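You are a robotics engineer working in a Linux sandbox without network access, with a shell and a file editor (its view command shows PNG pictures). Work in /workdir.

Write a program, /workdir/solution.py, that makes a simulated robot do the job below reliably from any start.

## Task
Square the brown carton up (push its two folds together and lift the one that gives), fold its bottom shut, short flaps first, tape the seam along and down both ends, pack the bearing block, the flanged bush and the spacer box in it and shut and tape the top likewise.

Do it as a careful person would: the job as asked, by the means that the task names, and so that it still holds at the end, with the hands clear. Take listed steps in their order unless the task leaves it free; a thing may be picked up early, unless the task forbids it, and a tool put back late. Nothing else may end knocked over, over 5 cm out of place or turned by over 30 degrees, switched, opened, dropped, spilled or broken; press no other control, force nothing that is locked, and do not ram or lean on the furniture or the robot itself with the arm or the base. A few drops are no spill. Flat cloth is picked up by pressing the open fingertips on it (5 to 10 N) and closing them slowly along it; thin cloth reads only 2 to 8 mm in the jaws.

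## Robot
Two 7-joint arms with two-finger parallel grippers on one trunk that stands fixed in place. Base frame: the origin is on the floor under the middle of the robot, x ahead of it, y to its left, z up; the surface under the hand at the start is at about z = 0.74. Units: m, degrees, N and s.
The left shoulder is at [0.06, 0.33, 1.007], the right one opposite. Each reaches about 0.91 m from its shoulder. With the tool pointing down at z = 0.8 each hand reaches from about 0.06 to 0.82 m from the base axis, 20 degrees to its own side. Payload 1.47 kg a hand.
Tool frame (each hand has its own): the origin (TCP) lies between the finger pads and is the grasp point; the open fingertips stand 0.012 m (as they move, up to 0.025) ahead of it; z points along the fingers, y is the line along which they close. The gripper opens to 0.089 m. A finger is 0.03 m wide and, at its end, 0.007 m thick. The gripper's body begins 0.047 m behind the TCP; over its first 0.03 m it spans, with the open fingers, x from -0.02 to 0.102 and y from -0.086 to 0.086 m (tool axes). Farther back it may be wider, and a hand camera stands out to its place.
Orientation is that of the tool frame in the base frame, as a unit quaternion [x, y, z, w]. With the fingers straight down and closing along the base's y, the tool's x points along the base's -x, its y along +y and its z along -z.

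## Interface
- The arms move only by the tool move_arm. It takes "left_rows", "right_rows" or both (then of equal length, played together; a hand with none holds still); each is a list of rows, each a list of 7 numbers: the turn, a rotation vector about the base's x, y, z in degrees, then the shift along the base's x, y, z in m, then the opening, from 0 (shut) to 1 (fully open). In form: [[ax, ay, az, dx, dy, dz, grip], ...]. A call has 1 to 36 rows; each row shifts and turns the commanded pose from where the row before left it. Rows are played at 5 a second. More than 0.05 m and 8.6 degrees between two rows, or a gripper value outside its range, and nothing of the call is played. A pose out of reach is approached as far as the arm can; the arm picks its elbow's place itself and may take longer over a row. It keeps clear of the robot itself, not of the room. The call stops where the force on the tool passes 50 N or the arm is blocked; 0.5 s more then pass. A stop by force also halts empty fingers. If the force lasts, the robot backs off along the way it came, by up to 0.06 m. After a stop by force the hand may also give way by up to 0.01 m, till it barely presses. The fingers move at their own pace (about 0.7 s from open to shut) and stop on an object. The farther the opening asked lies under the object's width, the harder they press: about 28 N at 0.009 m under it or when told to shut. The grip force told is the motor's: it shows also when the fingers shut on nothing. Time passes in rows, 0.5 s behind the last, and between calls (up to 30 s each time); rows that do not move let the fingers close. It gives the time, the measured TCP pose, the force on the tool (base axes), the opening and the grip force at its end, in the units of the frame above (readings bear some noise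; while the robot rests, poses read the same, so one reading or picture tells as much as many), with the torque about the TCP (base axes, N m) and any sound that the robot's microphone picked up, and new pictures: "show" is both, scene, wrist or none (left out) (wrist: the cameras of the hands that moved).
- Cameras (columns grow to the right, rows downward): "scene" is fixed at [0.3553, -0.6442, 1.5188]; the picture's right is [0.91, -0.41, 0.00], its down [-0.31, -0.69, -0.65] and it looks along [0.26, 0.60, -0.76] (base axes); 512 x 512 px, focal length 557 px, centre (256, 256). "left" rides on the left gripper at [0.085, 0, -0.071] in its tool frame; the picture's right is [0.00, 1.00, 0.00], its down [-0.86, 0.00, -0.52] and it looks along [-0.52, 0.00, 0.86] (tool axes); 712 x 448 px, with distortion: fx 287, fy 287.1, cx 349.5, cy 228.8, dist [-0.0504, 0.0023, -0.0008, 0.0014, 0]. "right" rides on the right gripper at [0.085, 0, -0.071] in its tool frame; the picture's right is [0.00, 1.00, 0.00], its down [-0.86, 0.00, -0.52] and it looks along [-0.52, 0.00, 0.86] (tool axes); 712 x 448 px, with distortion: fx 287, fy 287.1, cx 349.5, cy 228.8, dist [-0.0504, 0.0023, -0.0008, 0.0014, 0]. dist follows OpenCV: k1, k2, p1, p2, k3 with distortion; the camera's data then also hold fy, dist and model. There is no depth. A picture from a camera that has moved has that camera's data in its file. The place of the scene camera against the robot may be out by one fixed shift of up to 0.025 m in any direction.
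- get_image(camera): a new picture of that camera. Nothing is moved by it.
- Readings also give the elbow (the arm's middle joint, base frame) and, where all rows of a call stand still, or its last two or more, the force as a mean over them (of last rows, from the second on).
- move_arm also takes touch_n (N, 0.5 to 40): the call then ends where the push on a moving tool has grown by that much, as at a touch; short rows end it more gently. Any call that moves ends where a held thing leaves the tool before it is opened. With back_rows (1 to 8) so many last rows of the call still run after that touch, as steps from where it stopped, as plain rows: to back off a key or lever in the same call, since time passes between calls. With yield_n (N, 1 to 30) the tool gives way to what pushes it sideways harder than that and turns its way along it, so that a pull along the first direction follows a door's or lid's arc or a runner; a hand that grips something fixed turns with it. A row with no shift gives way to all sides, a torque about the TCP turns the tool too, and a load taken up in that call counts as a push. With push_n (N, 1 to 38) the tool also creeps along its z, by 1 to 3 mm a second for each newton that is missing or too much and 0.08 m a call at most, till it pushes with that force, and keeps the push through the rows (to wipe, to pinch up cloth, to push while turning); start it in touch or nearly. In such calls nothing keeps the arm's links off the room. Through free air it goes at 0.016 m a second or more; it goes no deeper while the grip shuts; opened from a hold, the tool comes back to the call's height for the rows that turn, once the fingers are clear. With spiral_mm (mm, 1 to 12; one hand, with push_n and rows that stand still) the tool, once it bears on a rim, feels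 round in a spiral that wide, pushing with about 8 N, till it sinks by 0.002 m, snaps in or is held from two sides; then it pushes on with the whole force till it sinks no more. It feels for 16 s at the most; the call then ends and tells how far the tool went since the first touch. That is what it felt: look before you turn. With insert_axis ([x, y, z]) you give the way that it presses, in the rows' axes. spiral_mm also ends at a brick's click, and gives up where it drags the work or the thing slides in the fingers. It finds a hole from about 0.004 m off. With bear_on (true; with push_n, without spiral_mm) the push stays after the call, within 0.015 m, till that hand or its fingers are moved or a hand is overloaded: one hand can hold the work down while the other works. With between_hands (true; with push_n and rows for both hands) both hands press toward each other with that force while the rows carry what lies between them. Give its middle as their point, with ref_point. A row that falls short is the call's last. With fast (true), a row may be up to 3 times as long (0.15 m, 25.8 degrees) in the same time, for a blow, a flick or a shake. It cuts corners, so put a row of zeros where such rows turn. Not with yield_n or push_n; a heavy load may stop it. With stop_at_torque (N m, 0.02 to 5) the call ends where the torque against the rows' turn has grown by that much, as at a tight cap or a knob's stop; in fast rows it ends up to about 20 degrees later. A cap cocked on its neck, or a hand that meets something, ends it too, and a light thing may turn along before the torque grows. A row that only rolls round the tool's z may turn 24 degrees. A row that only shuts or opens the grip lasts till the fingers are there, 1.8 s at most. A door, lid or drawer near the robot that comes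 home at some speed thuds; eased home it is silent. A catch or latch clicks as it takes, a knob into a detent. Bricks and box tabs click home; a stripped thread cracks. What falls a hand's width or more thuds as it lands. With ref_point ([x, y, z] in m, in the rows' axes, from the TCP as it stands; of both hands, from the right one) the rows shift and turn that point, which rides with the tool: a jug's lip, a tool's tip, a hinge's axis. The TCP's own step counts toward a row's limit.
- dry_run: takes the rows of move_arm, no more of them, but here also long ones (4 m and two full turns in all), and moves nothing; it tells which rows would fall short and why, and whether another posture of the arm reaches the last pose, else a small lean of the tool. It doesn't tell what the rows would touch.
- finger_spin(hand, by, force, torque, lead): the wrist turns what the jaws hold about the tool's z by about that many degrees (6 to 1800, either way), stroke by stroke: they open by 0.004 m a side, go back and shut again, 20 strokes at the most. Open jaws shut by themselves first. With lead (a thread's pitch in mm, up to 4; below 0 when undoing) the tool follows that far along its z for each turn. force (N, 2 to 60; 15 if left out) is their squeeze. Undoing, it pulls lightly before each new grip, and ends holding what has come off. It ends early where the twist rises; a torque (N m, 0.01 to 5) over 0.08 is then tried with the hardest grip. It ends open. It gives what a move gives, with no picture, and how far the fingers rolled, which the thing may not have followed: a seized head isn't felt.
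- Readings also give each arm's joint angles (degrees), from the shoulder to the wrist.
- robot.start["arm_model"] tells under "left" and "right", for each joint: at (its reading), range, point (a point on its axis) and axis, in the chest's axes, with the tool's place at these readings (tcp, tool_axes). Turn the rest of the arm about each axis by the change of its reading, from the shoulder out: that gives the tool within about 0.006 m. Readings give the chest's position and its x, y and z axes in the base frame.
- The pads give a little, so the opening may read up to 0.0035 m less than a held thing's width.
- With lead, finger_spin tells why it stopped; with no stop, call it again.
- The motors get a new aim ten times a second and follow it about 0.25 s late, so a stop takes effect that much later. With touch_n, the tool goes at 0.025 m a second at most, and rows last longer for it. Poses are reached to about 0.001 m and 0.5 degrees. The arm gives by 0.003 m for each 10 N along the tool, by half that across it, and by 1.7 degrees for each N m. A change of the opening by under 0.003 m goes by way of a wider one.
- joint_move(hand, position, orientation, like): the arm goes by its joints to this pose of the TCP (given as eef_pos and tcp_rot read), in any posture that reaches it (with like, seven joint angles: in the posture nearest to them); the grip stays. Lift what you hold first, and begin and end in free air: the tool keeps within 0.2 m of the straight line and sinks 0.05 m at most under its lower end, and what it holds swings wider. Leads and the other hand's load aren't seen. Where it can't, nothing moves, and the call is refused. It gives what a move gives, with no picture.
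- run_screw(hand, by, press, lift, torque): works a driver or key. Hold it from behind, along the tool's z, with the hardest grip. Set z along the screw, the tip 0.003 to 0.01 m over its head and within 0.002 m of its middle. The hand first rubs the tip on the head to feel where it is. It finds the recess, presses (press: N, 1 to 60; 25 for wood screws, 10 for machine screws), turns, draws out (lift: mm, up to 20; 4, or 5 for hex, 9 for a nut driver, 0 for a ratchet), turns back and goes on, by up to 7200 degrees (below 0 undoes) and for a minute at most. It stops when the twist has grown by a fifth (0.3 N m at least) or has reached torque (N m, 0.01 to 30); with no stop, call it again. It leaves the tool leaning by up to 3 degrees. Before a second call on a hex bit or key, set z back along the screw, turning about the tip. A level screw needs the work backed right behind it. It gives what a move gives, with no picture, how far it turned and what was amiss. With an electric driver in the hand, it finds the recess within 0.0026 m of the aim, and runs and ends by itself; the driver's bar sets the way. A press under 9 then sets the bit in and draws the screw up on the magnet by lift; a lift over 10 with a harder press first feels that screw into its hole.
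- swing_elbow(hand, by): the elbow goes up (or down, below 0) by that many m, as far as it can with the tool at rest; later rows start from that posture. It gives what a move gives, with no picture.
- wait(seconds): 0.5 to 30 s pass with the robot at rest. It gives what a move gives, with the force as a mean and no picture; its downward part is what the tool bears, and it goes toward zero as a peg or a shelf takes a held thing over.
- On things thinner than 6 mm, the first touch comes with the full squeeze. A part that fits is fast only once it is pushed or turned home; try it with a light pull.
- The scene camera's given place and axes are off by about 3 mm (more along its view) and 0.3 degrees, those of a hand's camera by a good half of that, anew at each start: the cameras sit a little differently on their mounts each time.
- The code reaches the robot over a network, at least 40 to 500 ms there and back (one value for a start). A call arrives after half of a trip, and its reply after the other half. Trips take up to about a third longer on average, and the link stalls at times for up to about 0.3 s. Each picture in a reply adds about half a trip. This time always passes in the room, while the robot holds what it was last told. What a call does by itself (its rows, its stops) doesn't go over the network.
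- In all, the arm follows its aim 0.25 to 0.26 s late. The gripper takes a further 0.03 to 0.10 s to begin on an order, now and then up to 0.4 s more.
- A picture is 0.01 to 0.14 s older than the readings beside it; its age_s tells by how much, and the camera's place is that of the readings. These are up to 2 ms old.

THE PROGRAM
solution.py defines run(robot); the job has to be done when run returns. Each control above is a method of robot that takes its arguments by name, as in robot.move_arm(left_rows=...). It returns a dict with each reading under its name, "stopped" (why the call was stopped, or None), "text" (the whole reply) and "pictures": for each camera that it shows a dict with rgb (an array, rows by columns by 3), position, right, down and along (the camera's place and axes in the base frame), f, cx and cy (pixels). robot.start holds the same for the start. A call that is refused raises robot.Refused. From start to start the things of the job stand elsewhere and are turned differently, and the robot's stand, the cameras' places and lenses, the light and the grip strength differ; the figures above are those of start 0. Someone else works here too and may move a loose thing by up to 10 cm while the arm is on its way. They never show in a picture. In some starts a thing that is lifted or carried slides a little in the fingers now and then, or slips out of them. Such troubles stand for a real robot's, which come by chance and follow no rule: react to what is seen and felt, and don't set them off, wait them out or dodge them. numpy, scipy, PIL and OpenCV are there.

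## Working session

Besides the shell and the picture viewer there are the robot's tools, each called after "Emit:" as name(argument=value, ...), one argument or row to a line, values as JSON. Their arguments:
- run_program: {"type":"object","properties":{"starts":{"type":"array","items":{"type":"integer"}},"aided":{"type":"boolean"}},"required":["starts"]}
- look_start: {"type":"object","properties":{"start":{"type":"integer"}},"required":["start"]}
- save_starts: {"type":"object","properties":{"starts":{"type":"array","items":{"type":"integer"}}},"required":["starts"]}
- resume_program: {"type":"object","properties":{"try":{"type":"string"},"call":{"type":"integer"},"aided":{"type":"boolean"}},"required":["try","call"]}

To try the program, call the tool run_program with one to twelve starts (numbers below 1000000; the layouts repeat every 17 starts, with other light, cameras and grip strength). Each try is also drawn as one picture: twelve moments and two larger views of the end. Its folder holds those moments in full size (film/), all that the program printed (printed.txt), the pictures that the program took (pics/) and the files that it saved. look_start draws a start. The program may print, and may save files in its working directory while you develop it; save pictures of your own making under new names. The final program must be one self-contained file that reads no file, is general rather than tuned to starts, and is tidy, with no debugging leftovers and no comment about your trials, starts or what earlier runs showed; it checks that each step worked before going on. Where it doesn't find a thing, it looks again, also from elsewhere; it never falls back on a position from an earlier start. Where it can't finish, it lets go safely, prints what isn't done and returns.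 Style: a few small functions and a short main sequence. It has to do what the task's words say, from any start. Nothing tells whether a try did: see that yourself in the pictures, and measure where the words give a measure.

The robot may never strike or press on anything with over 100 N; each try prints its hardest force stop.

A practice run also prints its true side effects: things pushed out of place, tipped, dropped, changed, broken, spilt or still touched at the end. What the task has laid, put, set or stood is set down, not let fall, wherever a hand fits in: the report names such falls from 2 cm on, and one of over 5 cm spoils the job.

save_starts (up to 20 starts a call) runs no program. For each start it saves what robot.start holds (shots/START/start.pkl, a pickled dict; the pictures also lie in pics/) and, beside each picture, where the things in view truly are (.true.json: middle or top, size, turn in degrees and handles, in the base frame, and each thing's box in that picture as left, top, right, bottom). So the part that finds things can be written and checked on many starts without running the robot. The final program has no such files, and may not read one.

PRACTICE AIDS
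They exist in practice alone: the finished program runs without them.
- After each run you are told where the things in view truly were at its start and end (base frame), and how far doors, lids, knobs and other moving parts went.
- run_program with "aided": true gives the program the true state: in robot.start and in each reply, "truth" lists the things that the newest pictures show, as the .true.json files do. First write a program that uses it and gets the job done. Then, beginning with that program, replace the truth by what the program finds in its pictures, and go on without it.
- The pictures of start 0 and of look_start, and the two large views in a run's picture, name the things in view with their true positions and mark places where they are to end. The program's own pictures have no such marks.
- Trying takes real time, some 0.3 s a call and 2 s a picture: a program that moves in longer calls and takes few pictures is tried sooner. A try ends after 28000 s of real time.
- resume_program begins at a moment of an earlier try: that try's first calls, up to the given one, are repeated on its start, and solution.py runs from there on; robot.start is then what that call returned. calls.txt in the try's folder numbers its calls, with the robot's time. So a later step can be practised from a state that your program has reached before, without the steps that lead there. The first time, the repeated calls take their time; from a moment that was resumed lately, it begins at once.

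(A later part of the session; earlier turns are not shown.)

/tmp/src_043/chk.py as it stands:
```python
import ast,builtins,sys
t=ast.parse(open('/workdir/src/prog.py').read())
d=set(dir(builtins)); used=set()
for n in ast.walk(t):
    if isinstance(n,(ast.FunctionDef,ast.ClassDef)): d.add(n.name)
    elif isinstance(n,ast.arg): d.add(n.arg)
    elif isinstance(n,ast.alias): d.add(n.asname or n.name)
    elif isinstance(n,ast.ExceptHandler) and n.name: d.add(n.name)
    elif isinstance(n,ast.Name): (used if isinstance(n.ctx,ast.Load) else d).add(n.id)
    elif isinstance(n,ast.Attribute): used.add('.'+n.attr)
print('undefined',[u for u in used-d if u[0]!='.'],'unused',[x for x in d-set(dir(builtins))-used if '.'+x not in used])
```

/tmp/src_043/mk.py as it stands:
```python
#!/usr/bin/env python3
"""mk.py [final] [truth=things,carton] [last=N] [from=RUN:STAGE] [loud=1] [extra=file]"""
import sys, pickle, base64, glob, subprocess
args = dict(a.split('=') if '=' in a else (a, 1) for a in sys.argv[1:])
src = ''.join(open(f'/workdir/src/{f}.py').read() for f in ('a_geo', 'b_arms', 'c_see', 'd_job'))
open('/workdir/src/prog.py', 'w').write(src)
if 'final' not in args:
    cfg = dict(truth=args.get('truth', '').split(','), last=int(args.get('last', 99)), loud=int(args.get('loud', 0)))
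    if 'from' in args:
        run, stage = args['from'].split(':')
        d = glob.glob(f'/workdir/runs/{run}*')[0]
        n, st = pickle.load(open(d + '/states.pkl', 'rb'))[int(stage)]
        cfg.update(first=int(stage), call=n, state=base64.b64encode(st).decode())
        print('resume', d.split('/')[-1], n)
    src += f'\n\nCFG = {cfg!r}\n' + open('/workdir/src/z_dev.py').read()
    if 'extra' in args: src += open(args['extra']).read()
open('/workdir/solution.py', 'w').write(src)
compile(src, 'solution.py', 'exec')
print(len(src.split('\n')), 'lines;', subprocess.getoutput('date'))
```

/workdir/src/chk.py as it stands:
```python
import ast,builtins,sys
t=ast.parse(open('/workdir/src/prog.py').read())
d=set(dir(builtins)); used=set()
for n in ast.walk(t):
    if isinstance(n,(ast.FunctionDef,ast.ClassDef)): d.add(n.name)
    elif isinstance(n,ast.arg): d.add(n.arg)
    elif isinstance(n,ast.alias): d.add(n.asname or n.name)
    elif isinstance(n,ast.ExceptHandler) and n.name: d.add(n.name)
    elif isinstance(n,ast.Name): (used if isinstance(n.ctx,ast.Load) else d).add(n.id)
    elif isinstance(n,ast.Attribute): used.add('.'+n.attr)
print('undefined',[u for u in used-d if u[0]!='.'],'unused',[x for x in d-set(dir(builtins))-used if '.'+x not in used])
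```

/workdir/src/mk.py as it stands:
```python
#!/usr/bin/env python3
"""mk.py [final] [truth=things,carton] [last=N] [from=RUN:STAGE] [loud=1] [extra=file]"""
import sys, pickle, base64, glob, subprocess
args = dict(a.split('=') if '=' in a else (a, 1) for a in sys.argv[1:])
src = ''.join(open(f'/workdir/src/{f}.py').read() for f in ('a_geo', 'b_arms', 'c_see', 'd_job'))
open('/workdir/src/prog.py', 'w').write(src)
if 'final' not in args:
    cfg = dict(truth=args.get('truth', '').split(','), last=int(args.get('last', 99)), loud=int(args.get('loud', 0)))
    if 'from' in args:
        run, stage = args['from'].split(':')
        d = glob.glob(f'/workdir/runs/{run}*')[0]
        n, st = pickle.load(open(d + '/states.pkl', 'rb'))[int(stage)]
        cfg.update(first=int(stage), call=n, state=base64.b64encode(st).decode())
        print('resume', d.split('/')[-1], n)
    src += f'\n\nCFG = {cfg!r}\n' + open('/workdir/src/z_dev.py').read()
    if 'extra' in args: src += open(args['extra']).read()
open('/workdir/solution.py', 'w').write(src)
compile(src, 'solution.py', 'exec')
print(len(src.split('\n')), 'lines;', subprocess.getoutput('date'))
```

View /workdir/v/a.png

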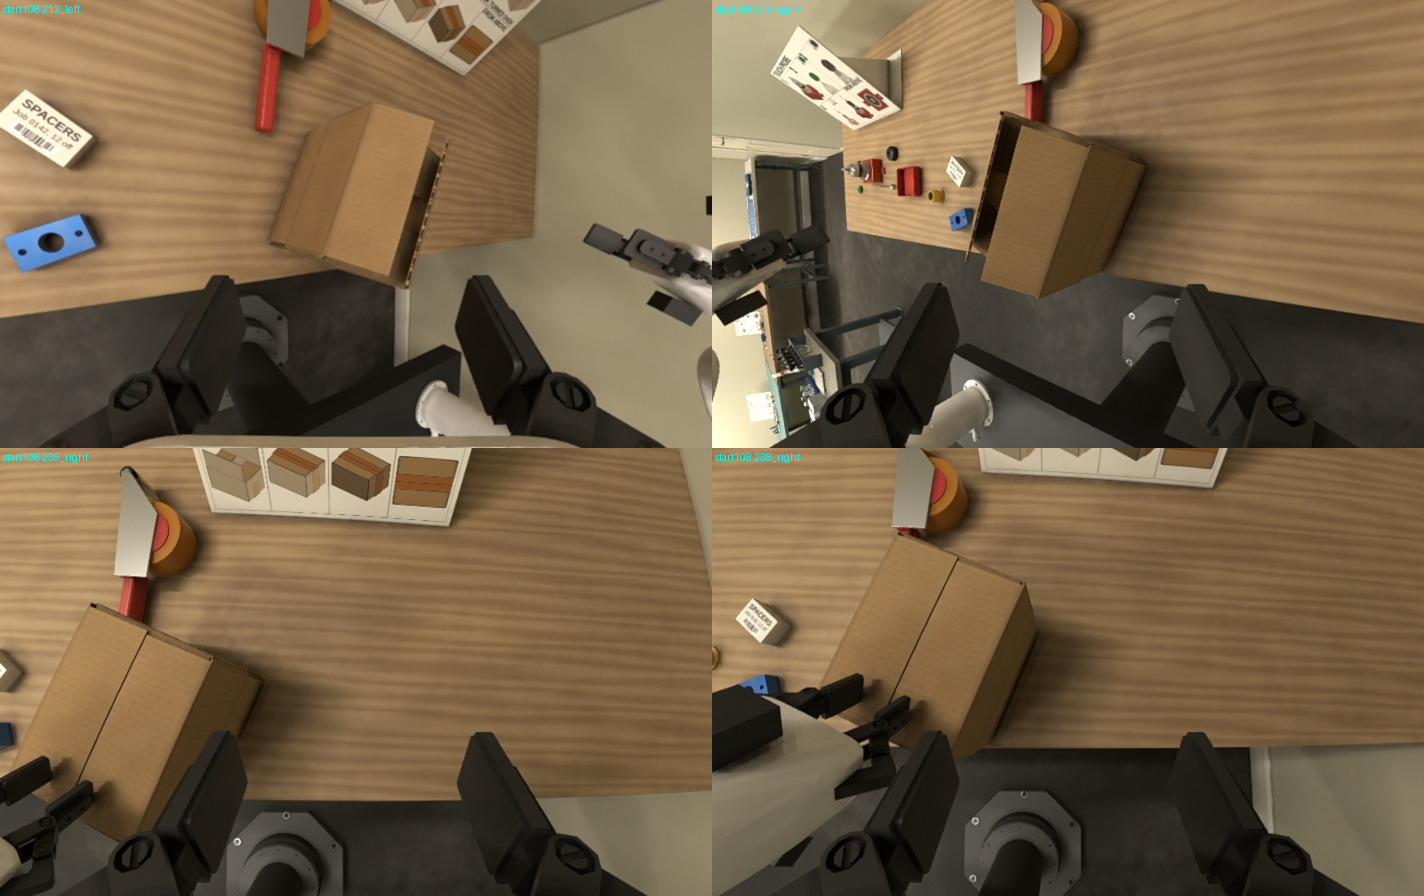

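```bash
cd /workdir/src && ls && ./mk.py final && python3 chk.py; wc /workdir/solution.py; diff /workdir/solution.py /workdir/dev/final_a.py; ls /workdir
```

```text
a_geo.py
b_arms.py
c_see.py
chk.py
d_job.py
k.py
k2.py
k3.py
k4.py
k5.py
k6.py
k7.py
k8.py
k9.py
lay.pkl
mc.py
mk.py
off.py
prog.py
sub.py
t1.py
t10.py
t11.py
t12.py
t13.py
t14.py
t15.py
t16.py
t2.py
t3.py
t4.py
t5.py
t6.py
t7.py
t8.py
t9.py
x1.py
x2.py
x3.py
x4.py
z_dev.py
984 lines; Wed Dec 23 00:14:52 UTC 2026
undefined [] unused ['__init__', 'run', '_']
  983  5776 45750 /workdir/solution.py
6d5
< from itertools import product
132,133c131,132
< def in_reach(tool, spare=0.03):
<     """Whether the left hand can take this pose, with some reach to spare."""
---
> def in_reach(tool):
>     """Whether the left hand can take this pose."""
135c134
<     return np.hypot(np.hypot(x, y) - 0.076, z + 0.247) < 0.65 - spare and -150 < wrist(tool)[3] < 120
---
>     return np.hypot(np.hypot(x, y) - 0.076, z + 0.247) < 0.62 and -150 < wrist(tool)[3] < 120
546c545
<     for spare, lean in product((0.03, 0.005), leans):
---
>     for lean in leans:
549c548
<                  if width < JAWS and in_reach(tool, spare) and in_reach(above(tool, 0.11), spare)]
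---
>                  if width < JAWS and in_reach(tool) and in_reach(above(tool, 0.11))]
564c563
<     tool = pick(job, "left", name, lambda: part_grasp(job, name, (0, 15, 30, 45, 60), range(4)))
---
>     tool = pick(job, "left", name, lambda: part_grasp(job, name, (0, 15, 30, 45), range(4)))
__pycache__
dev
pics
runs
shots
solution.py
src
start0
v
```

```bash
cd /workdir/src && cat a_geo.py b_arms.py
```

```text
"""Erects the brown carton, tapes its bottom, packs three parts in it and tapes its top."""
import re
from contextlib import suppress
from copy import copy
from functools import lru_cache
from itertools import product

import cv2
import numpy as np
from numpy.linalg import inv, norm
from scipy.spatial.transform import Rotation

X, Y, UP = np.eye(3)
SIDE = {"left": 1, "right": -1}
TABLE, JAWS = 0.74, 0.089

# Postures of an arm, as joint angles, from which the moves that follow stay within the joints' ranges.
ELBOW_UP = [25, 10, -15, 110, 10, 60, 0]
ELBOW_OUT = [100, -65, -100, 130, -15, 20, -125]
CAMERA_UNDER = [8, 26, 7, 80, 41, 53, 107]

# The carton: half its inner length and width, half the height of its long and short walls.
LENGTH, WIDTH, LONG_WALL, SHORT_WALL = 0.1, 0.075, 0.0505, 0.047
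FLAP, BOARD = 0.075, 0.0035
LID = LONG_WALL + BOARD

# Its shapes. Standing, they are the angles by which the upper flaps are folded in: short, long, short, long.
FLAT, LYING, ON_END, TAPED = "flat", "lying", "on end", "taped"
OPEN, BRACED, HALF_SHUT, FOLDED = (0, 0, 0, 0), (41, 0, 0, 0), (58, 0, 58, 0), (87, 41, 87, 41)


class Trouble(Exception):
    """A step did not work."""


def need(condition, trouble):
    if not condition:
        raise Trouble(trouble)


# ---------------------------------------------------------------- geometry

def sin(degrees):
    return np.sin(np.radians(degrees))


def cos(degrees):
    return np.cos(np.radians(degrees))


def pose(position=(0, 0, 0), axes=np.eye(3)):
    frame = np.eye(4)
    frame[:3, :3], frame[:3, 3] = axes, position
    return frame


def shift(x=0.0, y=0.0, z=0.0):
    return pose([x, y, z])


def turn(degrees, axis=UP):
    return pose(axes=Rotation.from_rotvec(axis * np.radians(degrees)).as_matrix())


def aim(z, x):
    """The turn whose z axis is z and whose x axis is nearest to x."""
    z, y = np.divide(z, norm(z)), np.cross(z, x) / norm(np.cross(z, x))
    return pose(axes=np.column_stack([np.cross(y, z), y, z]))


def above(frame, height):
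    return shift(z=height) @ frame


def placed(frame, points):
    return points @ frame[:3, :3].T + frame[:3, 3]


def heading(frame):
    return np.degrees(np.arctan2(frame[1, 0], frame[0, 0]))


def step(a, b):
    """The turn and shift from pose a to pose b, as a row has them."""
    return np.r_[np.degrees(Rotation.from_matrix(b[:3, :3] @ a[:3, :3].T).as_rotvec()), b[:3, 3] - a[:3, 3]]


def apart(a, b):
    return norm(a[:3, 3] - b[:3, 3])


def between(a, b, share):
    """A level pose part of the way from a to b."""
    return pose(step(a, b)[3:] * share) @ a @ turn(step(a, b)[2] * share)


def wrist(tool):
    """A tool pose as lean, roll and position; blending these never winds the wrist up."""
    axis = np.cross(-UP, tool[:3, 2])
    lean = axis * np.arccos(np.clip(-tool[2, 2], -1, 1)) / max(norm(axis), 1e-9)
    return np.r_[np.degrees(lean), heading(Rotation.from_rotvec(-lean).as_matrix() @ tool[:3, :3]), tool[:3, 3]]


def from_wrist(values):
    return pose(values[4:], Rotation.from_rotvec(np.radians(values[:3])).as_matrix()) @ turn(values[3]) @ aim(-UP, X)


def blend(ways, speed):
    """Row by row, the number of the leg and the hands' poses on their ways."""
    points = np.array([[wrist(tool) for tool in poses] for poses in zip(*ways)])
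    for leg, (start, end) in enumerate(zip(points, points[1:])):
        count = max(max(norm(c[4:]) * 5 / speed, (norm(c[:3]) + abs(c[3])) / 8.5) for c in end - start)
        for values in np.linspace(start, end, int(count) + 2)[1:]:
            yield leg, list(map(from_wrist, values))


def fingertips(y, z, lean, camera, grip):
    """The tool, leaning towards +y, with one edge of its fingertips at (0, y, z).

    The edge is that on the camera's side, which is towards +y (camera = 1) or -y (camera = -1).
    """
    ahead = np.interp(grip, [0, 0.5, 0.65, 0.8, 1], [0.0245, 0.0237, 0.0216, 0.0185, 0.0126])
    return shift(0, y, z) @ aim([0, -sin(lean), -cos(lean)], camera * Y) @ shift(-0.015, 0, -ahead)


def watching(eye, target):
    """The tool pose that has the hand's camera at eye, looking at target."""
    along = np.subtract(target, eye)
    return pose(eye) @ aim(along, np.cross(along, X)) @ inv(shift(0.085, 0, -0.071) @ aim([-0.517, 0, 0.856], Y))


def in_reach(tool, spare=0.03):
    """Whether the left hand can take this pose, with some reach to spare."""
    x, y, z = placed(inv(tool), np.array([0.06, 0.33, 1.007]))
    return np.hypot(np.hypot(x, y) - 0.076, z + 0.247) < 0.65 - spare and -150 < wrist(tool)[3] < 120


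# ---------------------------------------------------------------- moving

class Arms:
    """Moves the hands through poses and keeps the newest readings."""

    def __init__(self, robot):
        self.robot, self.reply, self.heard = robot, robot.start, []
        self.goal = {hand: self.at(hand) for hand in SIDE}
        self.grip = dict.fromkeys(SIDE, 1.0)
        self.brown = {}
        self.loads = {}  # for each hand that carries something, the tool pose that puts it back

    def at(self, hand):
        return pose(self.reply[hand + "_eef_pos"], Rotation.from_quat(self.reply[hand + "_tcp_rot"]).as_matrix())

    def force(self, hand):
        return np.array(self.reply.get(hand + "_mean force", self.reply[hand + "_force"]))

    def width(self, hand):
        return self.reply[hand + "_width"]

    def move(self, ways, speed=0.2, grip=None, settle=False, **options):
        """Takes each hand in ways through its list of poses, the hands in step. Tells whether a touch ended it."""
        if grip is not None:
            self.grip.update(dict.fromkeys(ways, float(grip)))
        path = list(blend([[self.goal[hand], *way] for hand, way in ways.items()], speed))
        path += path[-1:] * (3 if settle else 0)
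        idle = {hand: [self.goal[hand]] for hand in SIDE if hand not in ways}
        while path:
            count = len(path) if len(path) <= 36 else 32
            why = self.play(list(ways), [poses for _, poses in path[:count]], options)
            if why:
                self.move(idle, 0.04)  # a stop takes the push off the other hand too
                leg = path[int(re.search(r"row (\d+)", why)[1]) - 1][0] + ("out of reach" in why)
                rest = {hand: way[leg:] for hand, way in ways.items()}
                return "as was asked" in why or self.move(rest, speed, None, settle, **options)
            path = path[count:]
        return False

    def play(self, hands, path, options):
        """Plays the path in one call. Tells why it ended early, if that was harmless."""
        rows = {hand + "_rows": [] for hand in hands}
        for poses in path:
            for hand, tool in zip(hands, poses):
                rows[hand + "_rows"].append(step(self.goal[hand], tool).tolist() + [self.grip[hand]])
                self.goal[hand] = tool
        reply = self.reply = self.robot.move_arm(**rows, **options)
        self.heard += reply["text"].partition("heard: ")[2].partition("\n")[0].split(", ")
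        why = reply["stopped"] or "".join(re.findall("hand out of reach.*", reply["text"]))
        if why:
            self.reply = self.robot.wait(seconds=0.5)
            self.goal.update({hand: self.at(hand) for hand in (SIDE if reply["stopped"] else hands)})
            lost = [self.loads.pop(hand) for hand in list(self.loads) if f"({hand} hand): the held thing left" in why]
            need(not lost, "a thing slipped out of the fingers")
            need(re.search("as was asked|left the tool|out of reach", why), why)
        return why

    def go(self, hand, *poses, **how):
        return self.move({hand: poses or [self.goal[hand]]}, **how)

    def both(self, place, values, **how):
        """Moves both hands through place(side, value) for each of the values."""
        return self.move({hand: [place(side, value) for value in values] for hand, side in SIDE.items()}, **how)

    def reposture(self, hand, tool, posture=ELBOW_UP):
        """Goes to a pose in free air with the arm in about this posture."""
        self.reply = self.robot.joint_move(hand=hand, position=tool[:3, 3].tolist(), like=posture,
                                           orientation=Rotation.from_matrix(tool[:3, :3]).as_quat().tolist())
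        self.goal[hand] = self.at(hand) if self.reply["stopped"] else tool
        need(not self.reply["stopped"], self.reply["stopped"])

    def take(self, hand, tool, width):
        """Comes down on a thing of this width and grips it at the tool pose. Tells whether it is held."""
        opening = min(1, (width + 0.026) / JAWS)
        self.go(hand, above(tool, 0.05), grip=opening)
        if not self.go(hand, tool, touch_n=6):
            self.go(hand, grip=0)
            if abs(self.width(hand) - width) < 0.005:
                self.loads[hand] = tool
                return True
            self.go(hand, grip=opening)
        self.go(hand, above(tool, 0.11))
        return False

    def set_down(self, hand, tool, start=0.03):
        """Lowers the hand's load by feel from this height over the tool pose, and lets go once it stands."""
        self.go(hand, above(tool, start), speed=0.15)
        stands = self.go(hand, above(tool, -0.012), speed=0.02, touch_n=3)
        need(stands and apart(self.at(hand), tool) < 0.045, "a thing could not be set down")
        del self.loads[hand]
        self.go(hand, grip=max(0.05, self.width(hand) + 0.005) / JAWS)  # any wider, the knuckles jam in the carton

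    def look(self, *hands):
        self.move({hand: [self.goal[hand]] for hand in hands})
        pictures = {hand: self.robot.get_image(camera=hand)["pictures"][hand] for hand in hands}
        return [View(picture, self.brown.setdefault(hand, brown_of(picture))) for hand, picture in pictures.items()]
```

```bash
cd /workdir/src && cat c_see.py
```

```text
# ---------------------------------------------------------------- seeing

def blurred(image, width):
    return cv2.GaussianBlur(np.float32(image), (0, 0), width)


def sample(image, pixels):
    return cv2.remap(image, np.float32(pixels.real), np.float32(pixels.imag), cv2.INTER_LINEAR)


def tints_of(rgb):
    """Each pixel's brightness, redness and blueness, as logarithms."""
    red, green, blue = cv2.split(np.log(blurred(rgb, 0.7) + 8))
    return np.dstack([green, red - green, blue - green])


def brown_of(picture):
    """The table's tints in a picture that it mostly fills; they take out a camera's colour cast."""
    return np.median(tints_of(picture["rgb"][120:280, 160:550]), axis=(0, 1))


class View:
    """A picture without distortion, its tints relative to the table's."""

    def __init__(self, picture, brown):
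        lens = np.array([[picture["f"], 0, picture["cx"]], [0, picture["fy"], picture["cy"]], [0, 0, 1]])
        rgb, distortion = picture["rgb"], np.float64(picture["dist"])
        maps = cv2.initUndistortRectifyMap(lens, distortion, None, lens, rgb.shape[1::-1], cv2.CV_32F)
        self.tints = tints_of(cv2.remap(rgb, *maps, cv2.INTER_CUBIC, borderMode=cv2.BORDER_REPLICATE)) - brown
        self.matrix = lens @ [picture["right"], picture["down"], picture["along"]]
        self.eye = np.array(picture["position"])

    def pixels(self, points):
        """Where points show, as column + 1j * row."""
        u, v, depth = np.moveaxis((points - self.eye) @ self.matrix.T, -1, 0)
        return (u + 1j * v) / np.maximum(depth, 0.01)

    def into(self, carton):
        """What shows through the open carton's mouth, its tints relative to those of the shaded card."""
        corners = np.array([[1, 1, 1], [1, -1, 1], [-1, -1, 1], [-1, 1, 1]]) * [WIDTH, LENGTH, LID + FLAP]
        mouth = self.pixels(placed(carton, corners))
        inside = cv2.fillPoly(np.zeros(self.tints.shape[:2]), [np.int32(np.c_[mouth.real, mouth.imag])], 1) > 0
        view = copy(self)
        view.tints = np.zeros_like(self.tints)
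        if inside.any():
            view.tints[inside] = self.tints[inside] - np.median(self.tints[inside], axis=0)
        return view

    def outlines(self, colour, height, least, most):
        """The patches of a colour whose area is in these bounds, as x and y at this height over the table."""
        mask = cv2.morphologyEx(np.uint8(COLOURS[colour](*cv2.split(self.tints))), cv2.MORPH_OPEN, np.ones((2, 2)))
        for contour in cv2.findContours(mask, cv2.RETR_EXTERNAL, cv2.CHAIN_APPROX_NONE)[0]:
            rays = np.c_[contour[:, 0], np.ones(len(contour))] @ inv(self.matrix).T
            depths = (self.eye[2] - TABLE - height) / np.maximum(-rays[:, 2:], 0.05)
            outline = np.float32(self.eye[:2] + rays[:, :2] * depths)
            if least < cv2.contourArea(outline) < most:
                yield outline

    def support(self, pairs, blur):
        """How well the picture bears out an edge through each of these pairs of near points."""
        at, beside = np.moveaxis(self.pixels(pairs), -1, 0)
        along = beside - at + 1e-9
        return (sample(self.edges(round(blur, 1)), at) @ [1, 1j] * np.conj(along) / along).real

    @lru_cache(8)
    def edges(self, blur):
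        """How sharp an edge each pixel lies on, as a vector that turns twice as fast as the edge."""
        layers = np.dstack([self.tints[..., 0], 3 * blurred(self.tints[..., 1:], 0.8)])
        down, right = np.gradient(layers, axis=(0, 1))
        edges = ((down - 1j * right) ** 2).sum(2)
        edges /= abs(edges) + blurred(abs(edges), 3) + 3e-4
        return blurred(np.dstack([edges.real, edges.imag]), blur)


class Model:
    """A thing's edges: those of flat panels, each given by three corners, and of rings (radius, z) in a frame."""

    def __init__(self, panels=(), rings=(), frame=pose(), arc=(0, 360)):
        self.panels = [placed(frame, corners) for corners in panels]
        sides = [side for a, b, c in self.panels for side in ((a, b), (a, c), (b, b + c - a), (c, b + c - a))]
        spacing = max([0.0] + [norm(b - a) for a, b in sides]) / 16
        lines = [np.linspace(a, b, int(norm(b - a) / spacing) + 3)[1:] for a, b in sides]
        round_it = np.linspace(*arc, 41)
        lines += [placed(frame, np.c_[r * cos(round_it), r * sin(round_it), z + 0 * round_it]) for r, z in rings]
        self.pairs = np.vstack([np.stack([line, line + np.gradient(line, axis=0) / 10], 1)[:-1] for line in lines])

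    def seen_from(self, eye):
        pairs = self.pairs
        for a, b, c in self.panels:
            u, v, far = ((pairs[:, 0] - eye) @ np.linalg.pinv([b - a, c - a, a - eye])).T
            pairs = pairs[(far < 1.015) | (np.minimum(u, v) < 0) | (np.maximum(u, v) > far)]
        return pairs

    def fit(self, views, guess, reach, twist, grain):
        """Shifts and turns the guess in its xy plane, in ever finer steps. Gives the best score and its pose."""
        for grain, angle in (grain, 3.0), (grain / 2.7, 1.1), (grain / 8, 0.4):
            count = int(reach / grain)
            grid = grain * np.mgrid[-count:count + 1, -count:count + 1].reshape(2, -1).T @ guess[:3, :2].T
            turned = [guess @ turn(degrees) for degrees in np.arange(-twist, twist + 0.1, angle)]
            scores = 0
            for view in views:
                eye = placed(inv(guess), view.eye)
                pairs, blur = self.seen_from(eye), 0.5 + 100 * grain / norm(eye)
                moved = (placed(frame, pairs) + grid[:, None, None] for frame in turned)
                scores += np.array([view.support(points, blur).mean(1) for points in moved])
            best = np.unravel_index(scores.argmax(), scores.shape)
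            guess, reach, twist = pose(grid[best[1]]) @ turned[best[0]], 1.6 * grain, min(twist, 1.6 * angle)
        return scores[best] / len(views), guess


def panel(frame, half, height):
    """A panel that stands on the frame's x axis."""
    return placed(frame, np.array([[-half, 0, 0], [half, 0, 0], [-half, 0, height]]))


def box(x, y, low, high, frame=pose()):
    """The four walls and the lid of a box that reaches x and y from its middle."""
    walls = [panel(frame @ turn(90 * quarter) @ shift(0, b, low), a, high - low)
             for quarter, (a, b) in enumerate(2 * [(x, y), (y, x)])]
    return walls + [panel(frame @ shift(0, y, high) @ turn(90, X), x, 2 * y)]


def hinge(carton, yaw):
    """A flap's hinge, y pointing outward: yaw 0 and 180 are the short flaps, 90 and 270 the long ones."""
    return carton @ turn(yaw) @ (shift(0, WIDTH, LONG_WALL) if yaw % 180 else shift(0, LENGTH, SHORT_WALL))


def flap_panel(yaw, angle):
    return panel(hinge(pose(), yaw) @ turn(angle, X) @ shift(y=BOARD / 2), LENGTH if yaw % 180 else WIDTH, FLAP)


def carton_model(shape, floor):
    """The carton with its middle at the origin, on a table at z = floor."""
    if shape == FLAT:
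        return Model([panel(shift(0, -0.05, 0.01) @ turn(90, X), LONG_WALL + FLAP, far) for far in (0.2, -0.152)])
    if shape == LYING:
        return Model(box(LONG_WALL + FLAP, LENGTH, floor, -floor, pose(axes=[X, Y - 0.08 * UP, UP])))
    if shape == ON_END:
        return Model(box(WIDTH + 0.002, 0.088, floor, -floor, shift(y=0.036)))
    if shape == TAPED:
        return Model(box(WIDTH + 0.002, LENGTH + 0.001, floor, LID) + box(0.024, LENGTH, floor, LID)[4:])
    return Model(box(WIDTH + 0.002, LENGTH + 0.002, floor, 0.049)[:4] + list(map(flap_panel, (0, 90, 180, 270), shape)))


def tape_shows(views, carton):
    """Whether the lid is redder all along its seam than beside it."""
    seam = placed(carton, np.array([[[x, y, LID] for y in np.linspace(-0.085, 0.085, 7)] for x in (0, -0.05, 0.05)]))
    redness = np.array([sample(blurred(view.tints[..., 1], 1.5), view.pixels(seam)) for view in views])
    return (redness[:, 0] - redness[:, 1:].max(1)).max(0).min() > 0.07


def find_carton(views, shape, guess, wide):
    """The carton's pose, if it has this shape."""
    reach, twist = (0.22, 60) if wide else (0.125, 21)
    score, found = carton_model(shape, TABLE - guess[2, 3]).fit(views, guess, reach, twist, 0.008)
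    return found if score > 0.21 and (shape != TAPED or tape_shows(views, found)) else None


COLOURS = {"wood": lambda bright, red, blue: (bright > -0.6) & (abs(red) < 0.08) & (abs(blue) < 0.15),
           "white": lambda bright, red, blue: (bright > -0.2) & (red < -0.07) & (red > -0.35) & (blue > 0.16),
           "blue": lambda bright, red, blue: (red < -0.42) & (blue > 0.55),
           "brass": lambda bright, red, blue: (blue + red < -0.17) & (red < 0.15),
           "red": lambda bright, red, blue: (red > 0.4) & (blue > 0)}


def find_room(views):
    """The x of the table's near edge, and that of the leaflet's foot."""
    def nearest(colour):
        outlines = [outline for view in views for outline in view.outlines(colour, 0, 0.02, np.inf)]
        points = np.vstack([[[1.0, 0]]] + outlines)
        return points[abs(points[:, 1]) < 0.25, 0]
    edge, foot = nearest("wood").min(), nearest("white")
    return edge, foot[foot > min(edge + 0.2, 0.99)].min()


# The gun's frame has its origin on top of the roll's hub and its x axis along the handle.
GUN, HUB = "tape gun", shift(z=0.053)
HANDLE = shift(-0.124, -0.027, -0.024)
ROLL = [(0.0135, 0.004), (0.0375, -0.001), (0.0545, -0.001)]
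GUN_FLAT = Model(box(0.064, 0.01, -0.006, 0.014, HANDLE), ROLL, HUB)
GUN_ON_EDGE = Model(box(0.064, 0.011, -0.015, 0.015, HANDLE), [(0.0545, -0.001), (0.0545, -0.049)],
                    shift(z=0.018) @ turn(-6.4, Y) @ turn(90, X) @ inv(HANDLE), (0, 180))
BUSH = [(0.0165, 0.03), (0.0115, 0.03), (0.023, 0.005)]
BUSH_UPRIGHT, BUSH_ON_SIDE = Model((), BUSH), Model((), BUSH, shift(0, 0.015, 0.023) @ turn(104, X))


def brick(width, height):
    return Model(box(0.035, width / 2, 0, height)), 90, (width, 0.07)


# Each thing's colour, with the height and the area at which it shows, and the ways in which the thing
# can lie: its model, how far it can be turned, and its width for fingers that close along y and along x.
THINGS = {GUN: ("red", 0.05, 0.0045, [(GUN_FLAT, 66, (0.022, 1)), (GUN_ON_EDGE, 66, (0.033, 1))]),
          "flanged bush": ("brass", 0.015, 0.0012, [(BUSH_UPRIGHT, 0, (0.033, 0.033)), (BUSH_ON_SIDE, 180, (0.03, 1))]),
          "bearing block": ("blue", 0.02, 0.003, [brick(0.04, 0.026), brick(0.026, 0.04)]),
          "spacer box": ("white", 0.025, 0.003, [brick(0.045, 0.03), brick(0.03, 0.045)])}


def find(views, name):
    """A thing's place and its widths: the best fit at any patch of its colour."""
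    colour, height, area, ways = THINGS[name]
    best, found = 0.35, None
    for view in views:
        for outline in view.outlines(colour, height, area / 3, area * 2.5):
            (x, y), _ = cv2.minEnclosingCircle(outline)
            for model, twist, widths in ways if 0.28 < x < 0.95 and abs(y) < 0.75 else ():
                score, place = model.fit([view], shift(x, y, TABLE), 0.017, twist, 0.004)
                if score > best:
                    best, found = score, (place, widths)
    return found


def gun_in_hand(view, expected):
    """Where the gun is, if it has slid or swung between the fingers."""
    score, place = Model((), ROLL, turn(-90, X)).fit([view], expected @ turn(90, X), 0.025, 15, 0.002)
    need(score > 0.15, "the tape gun does not sit in the hand as it should")
    return place @ turn(-90, X)
```

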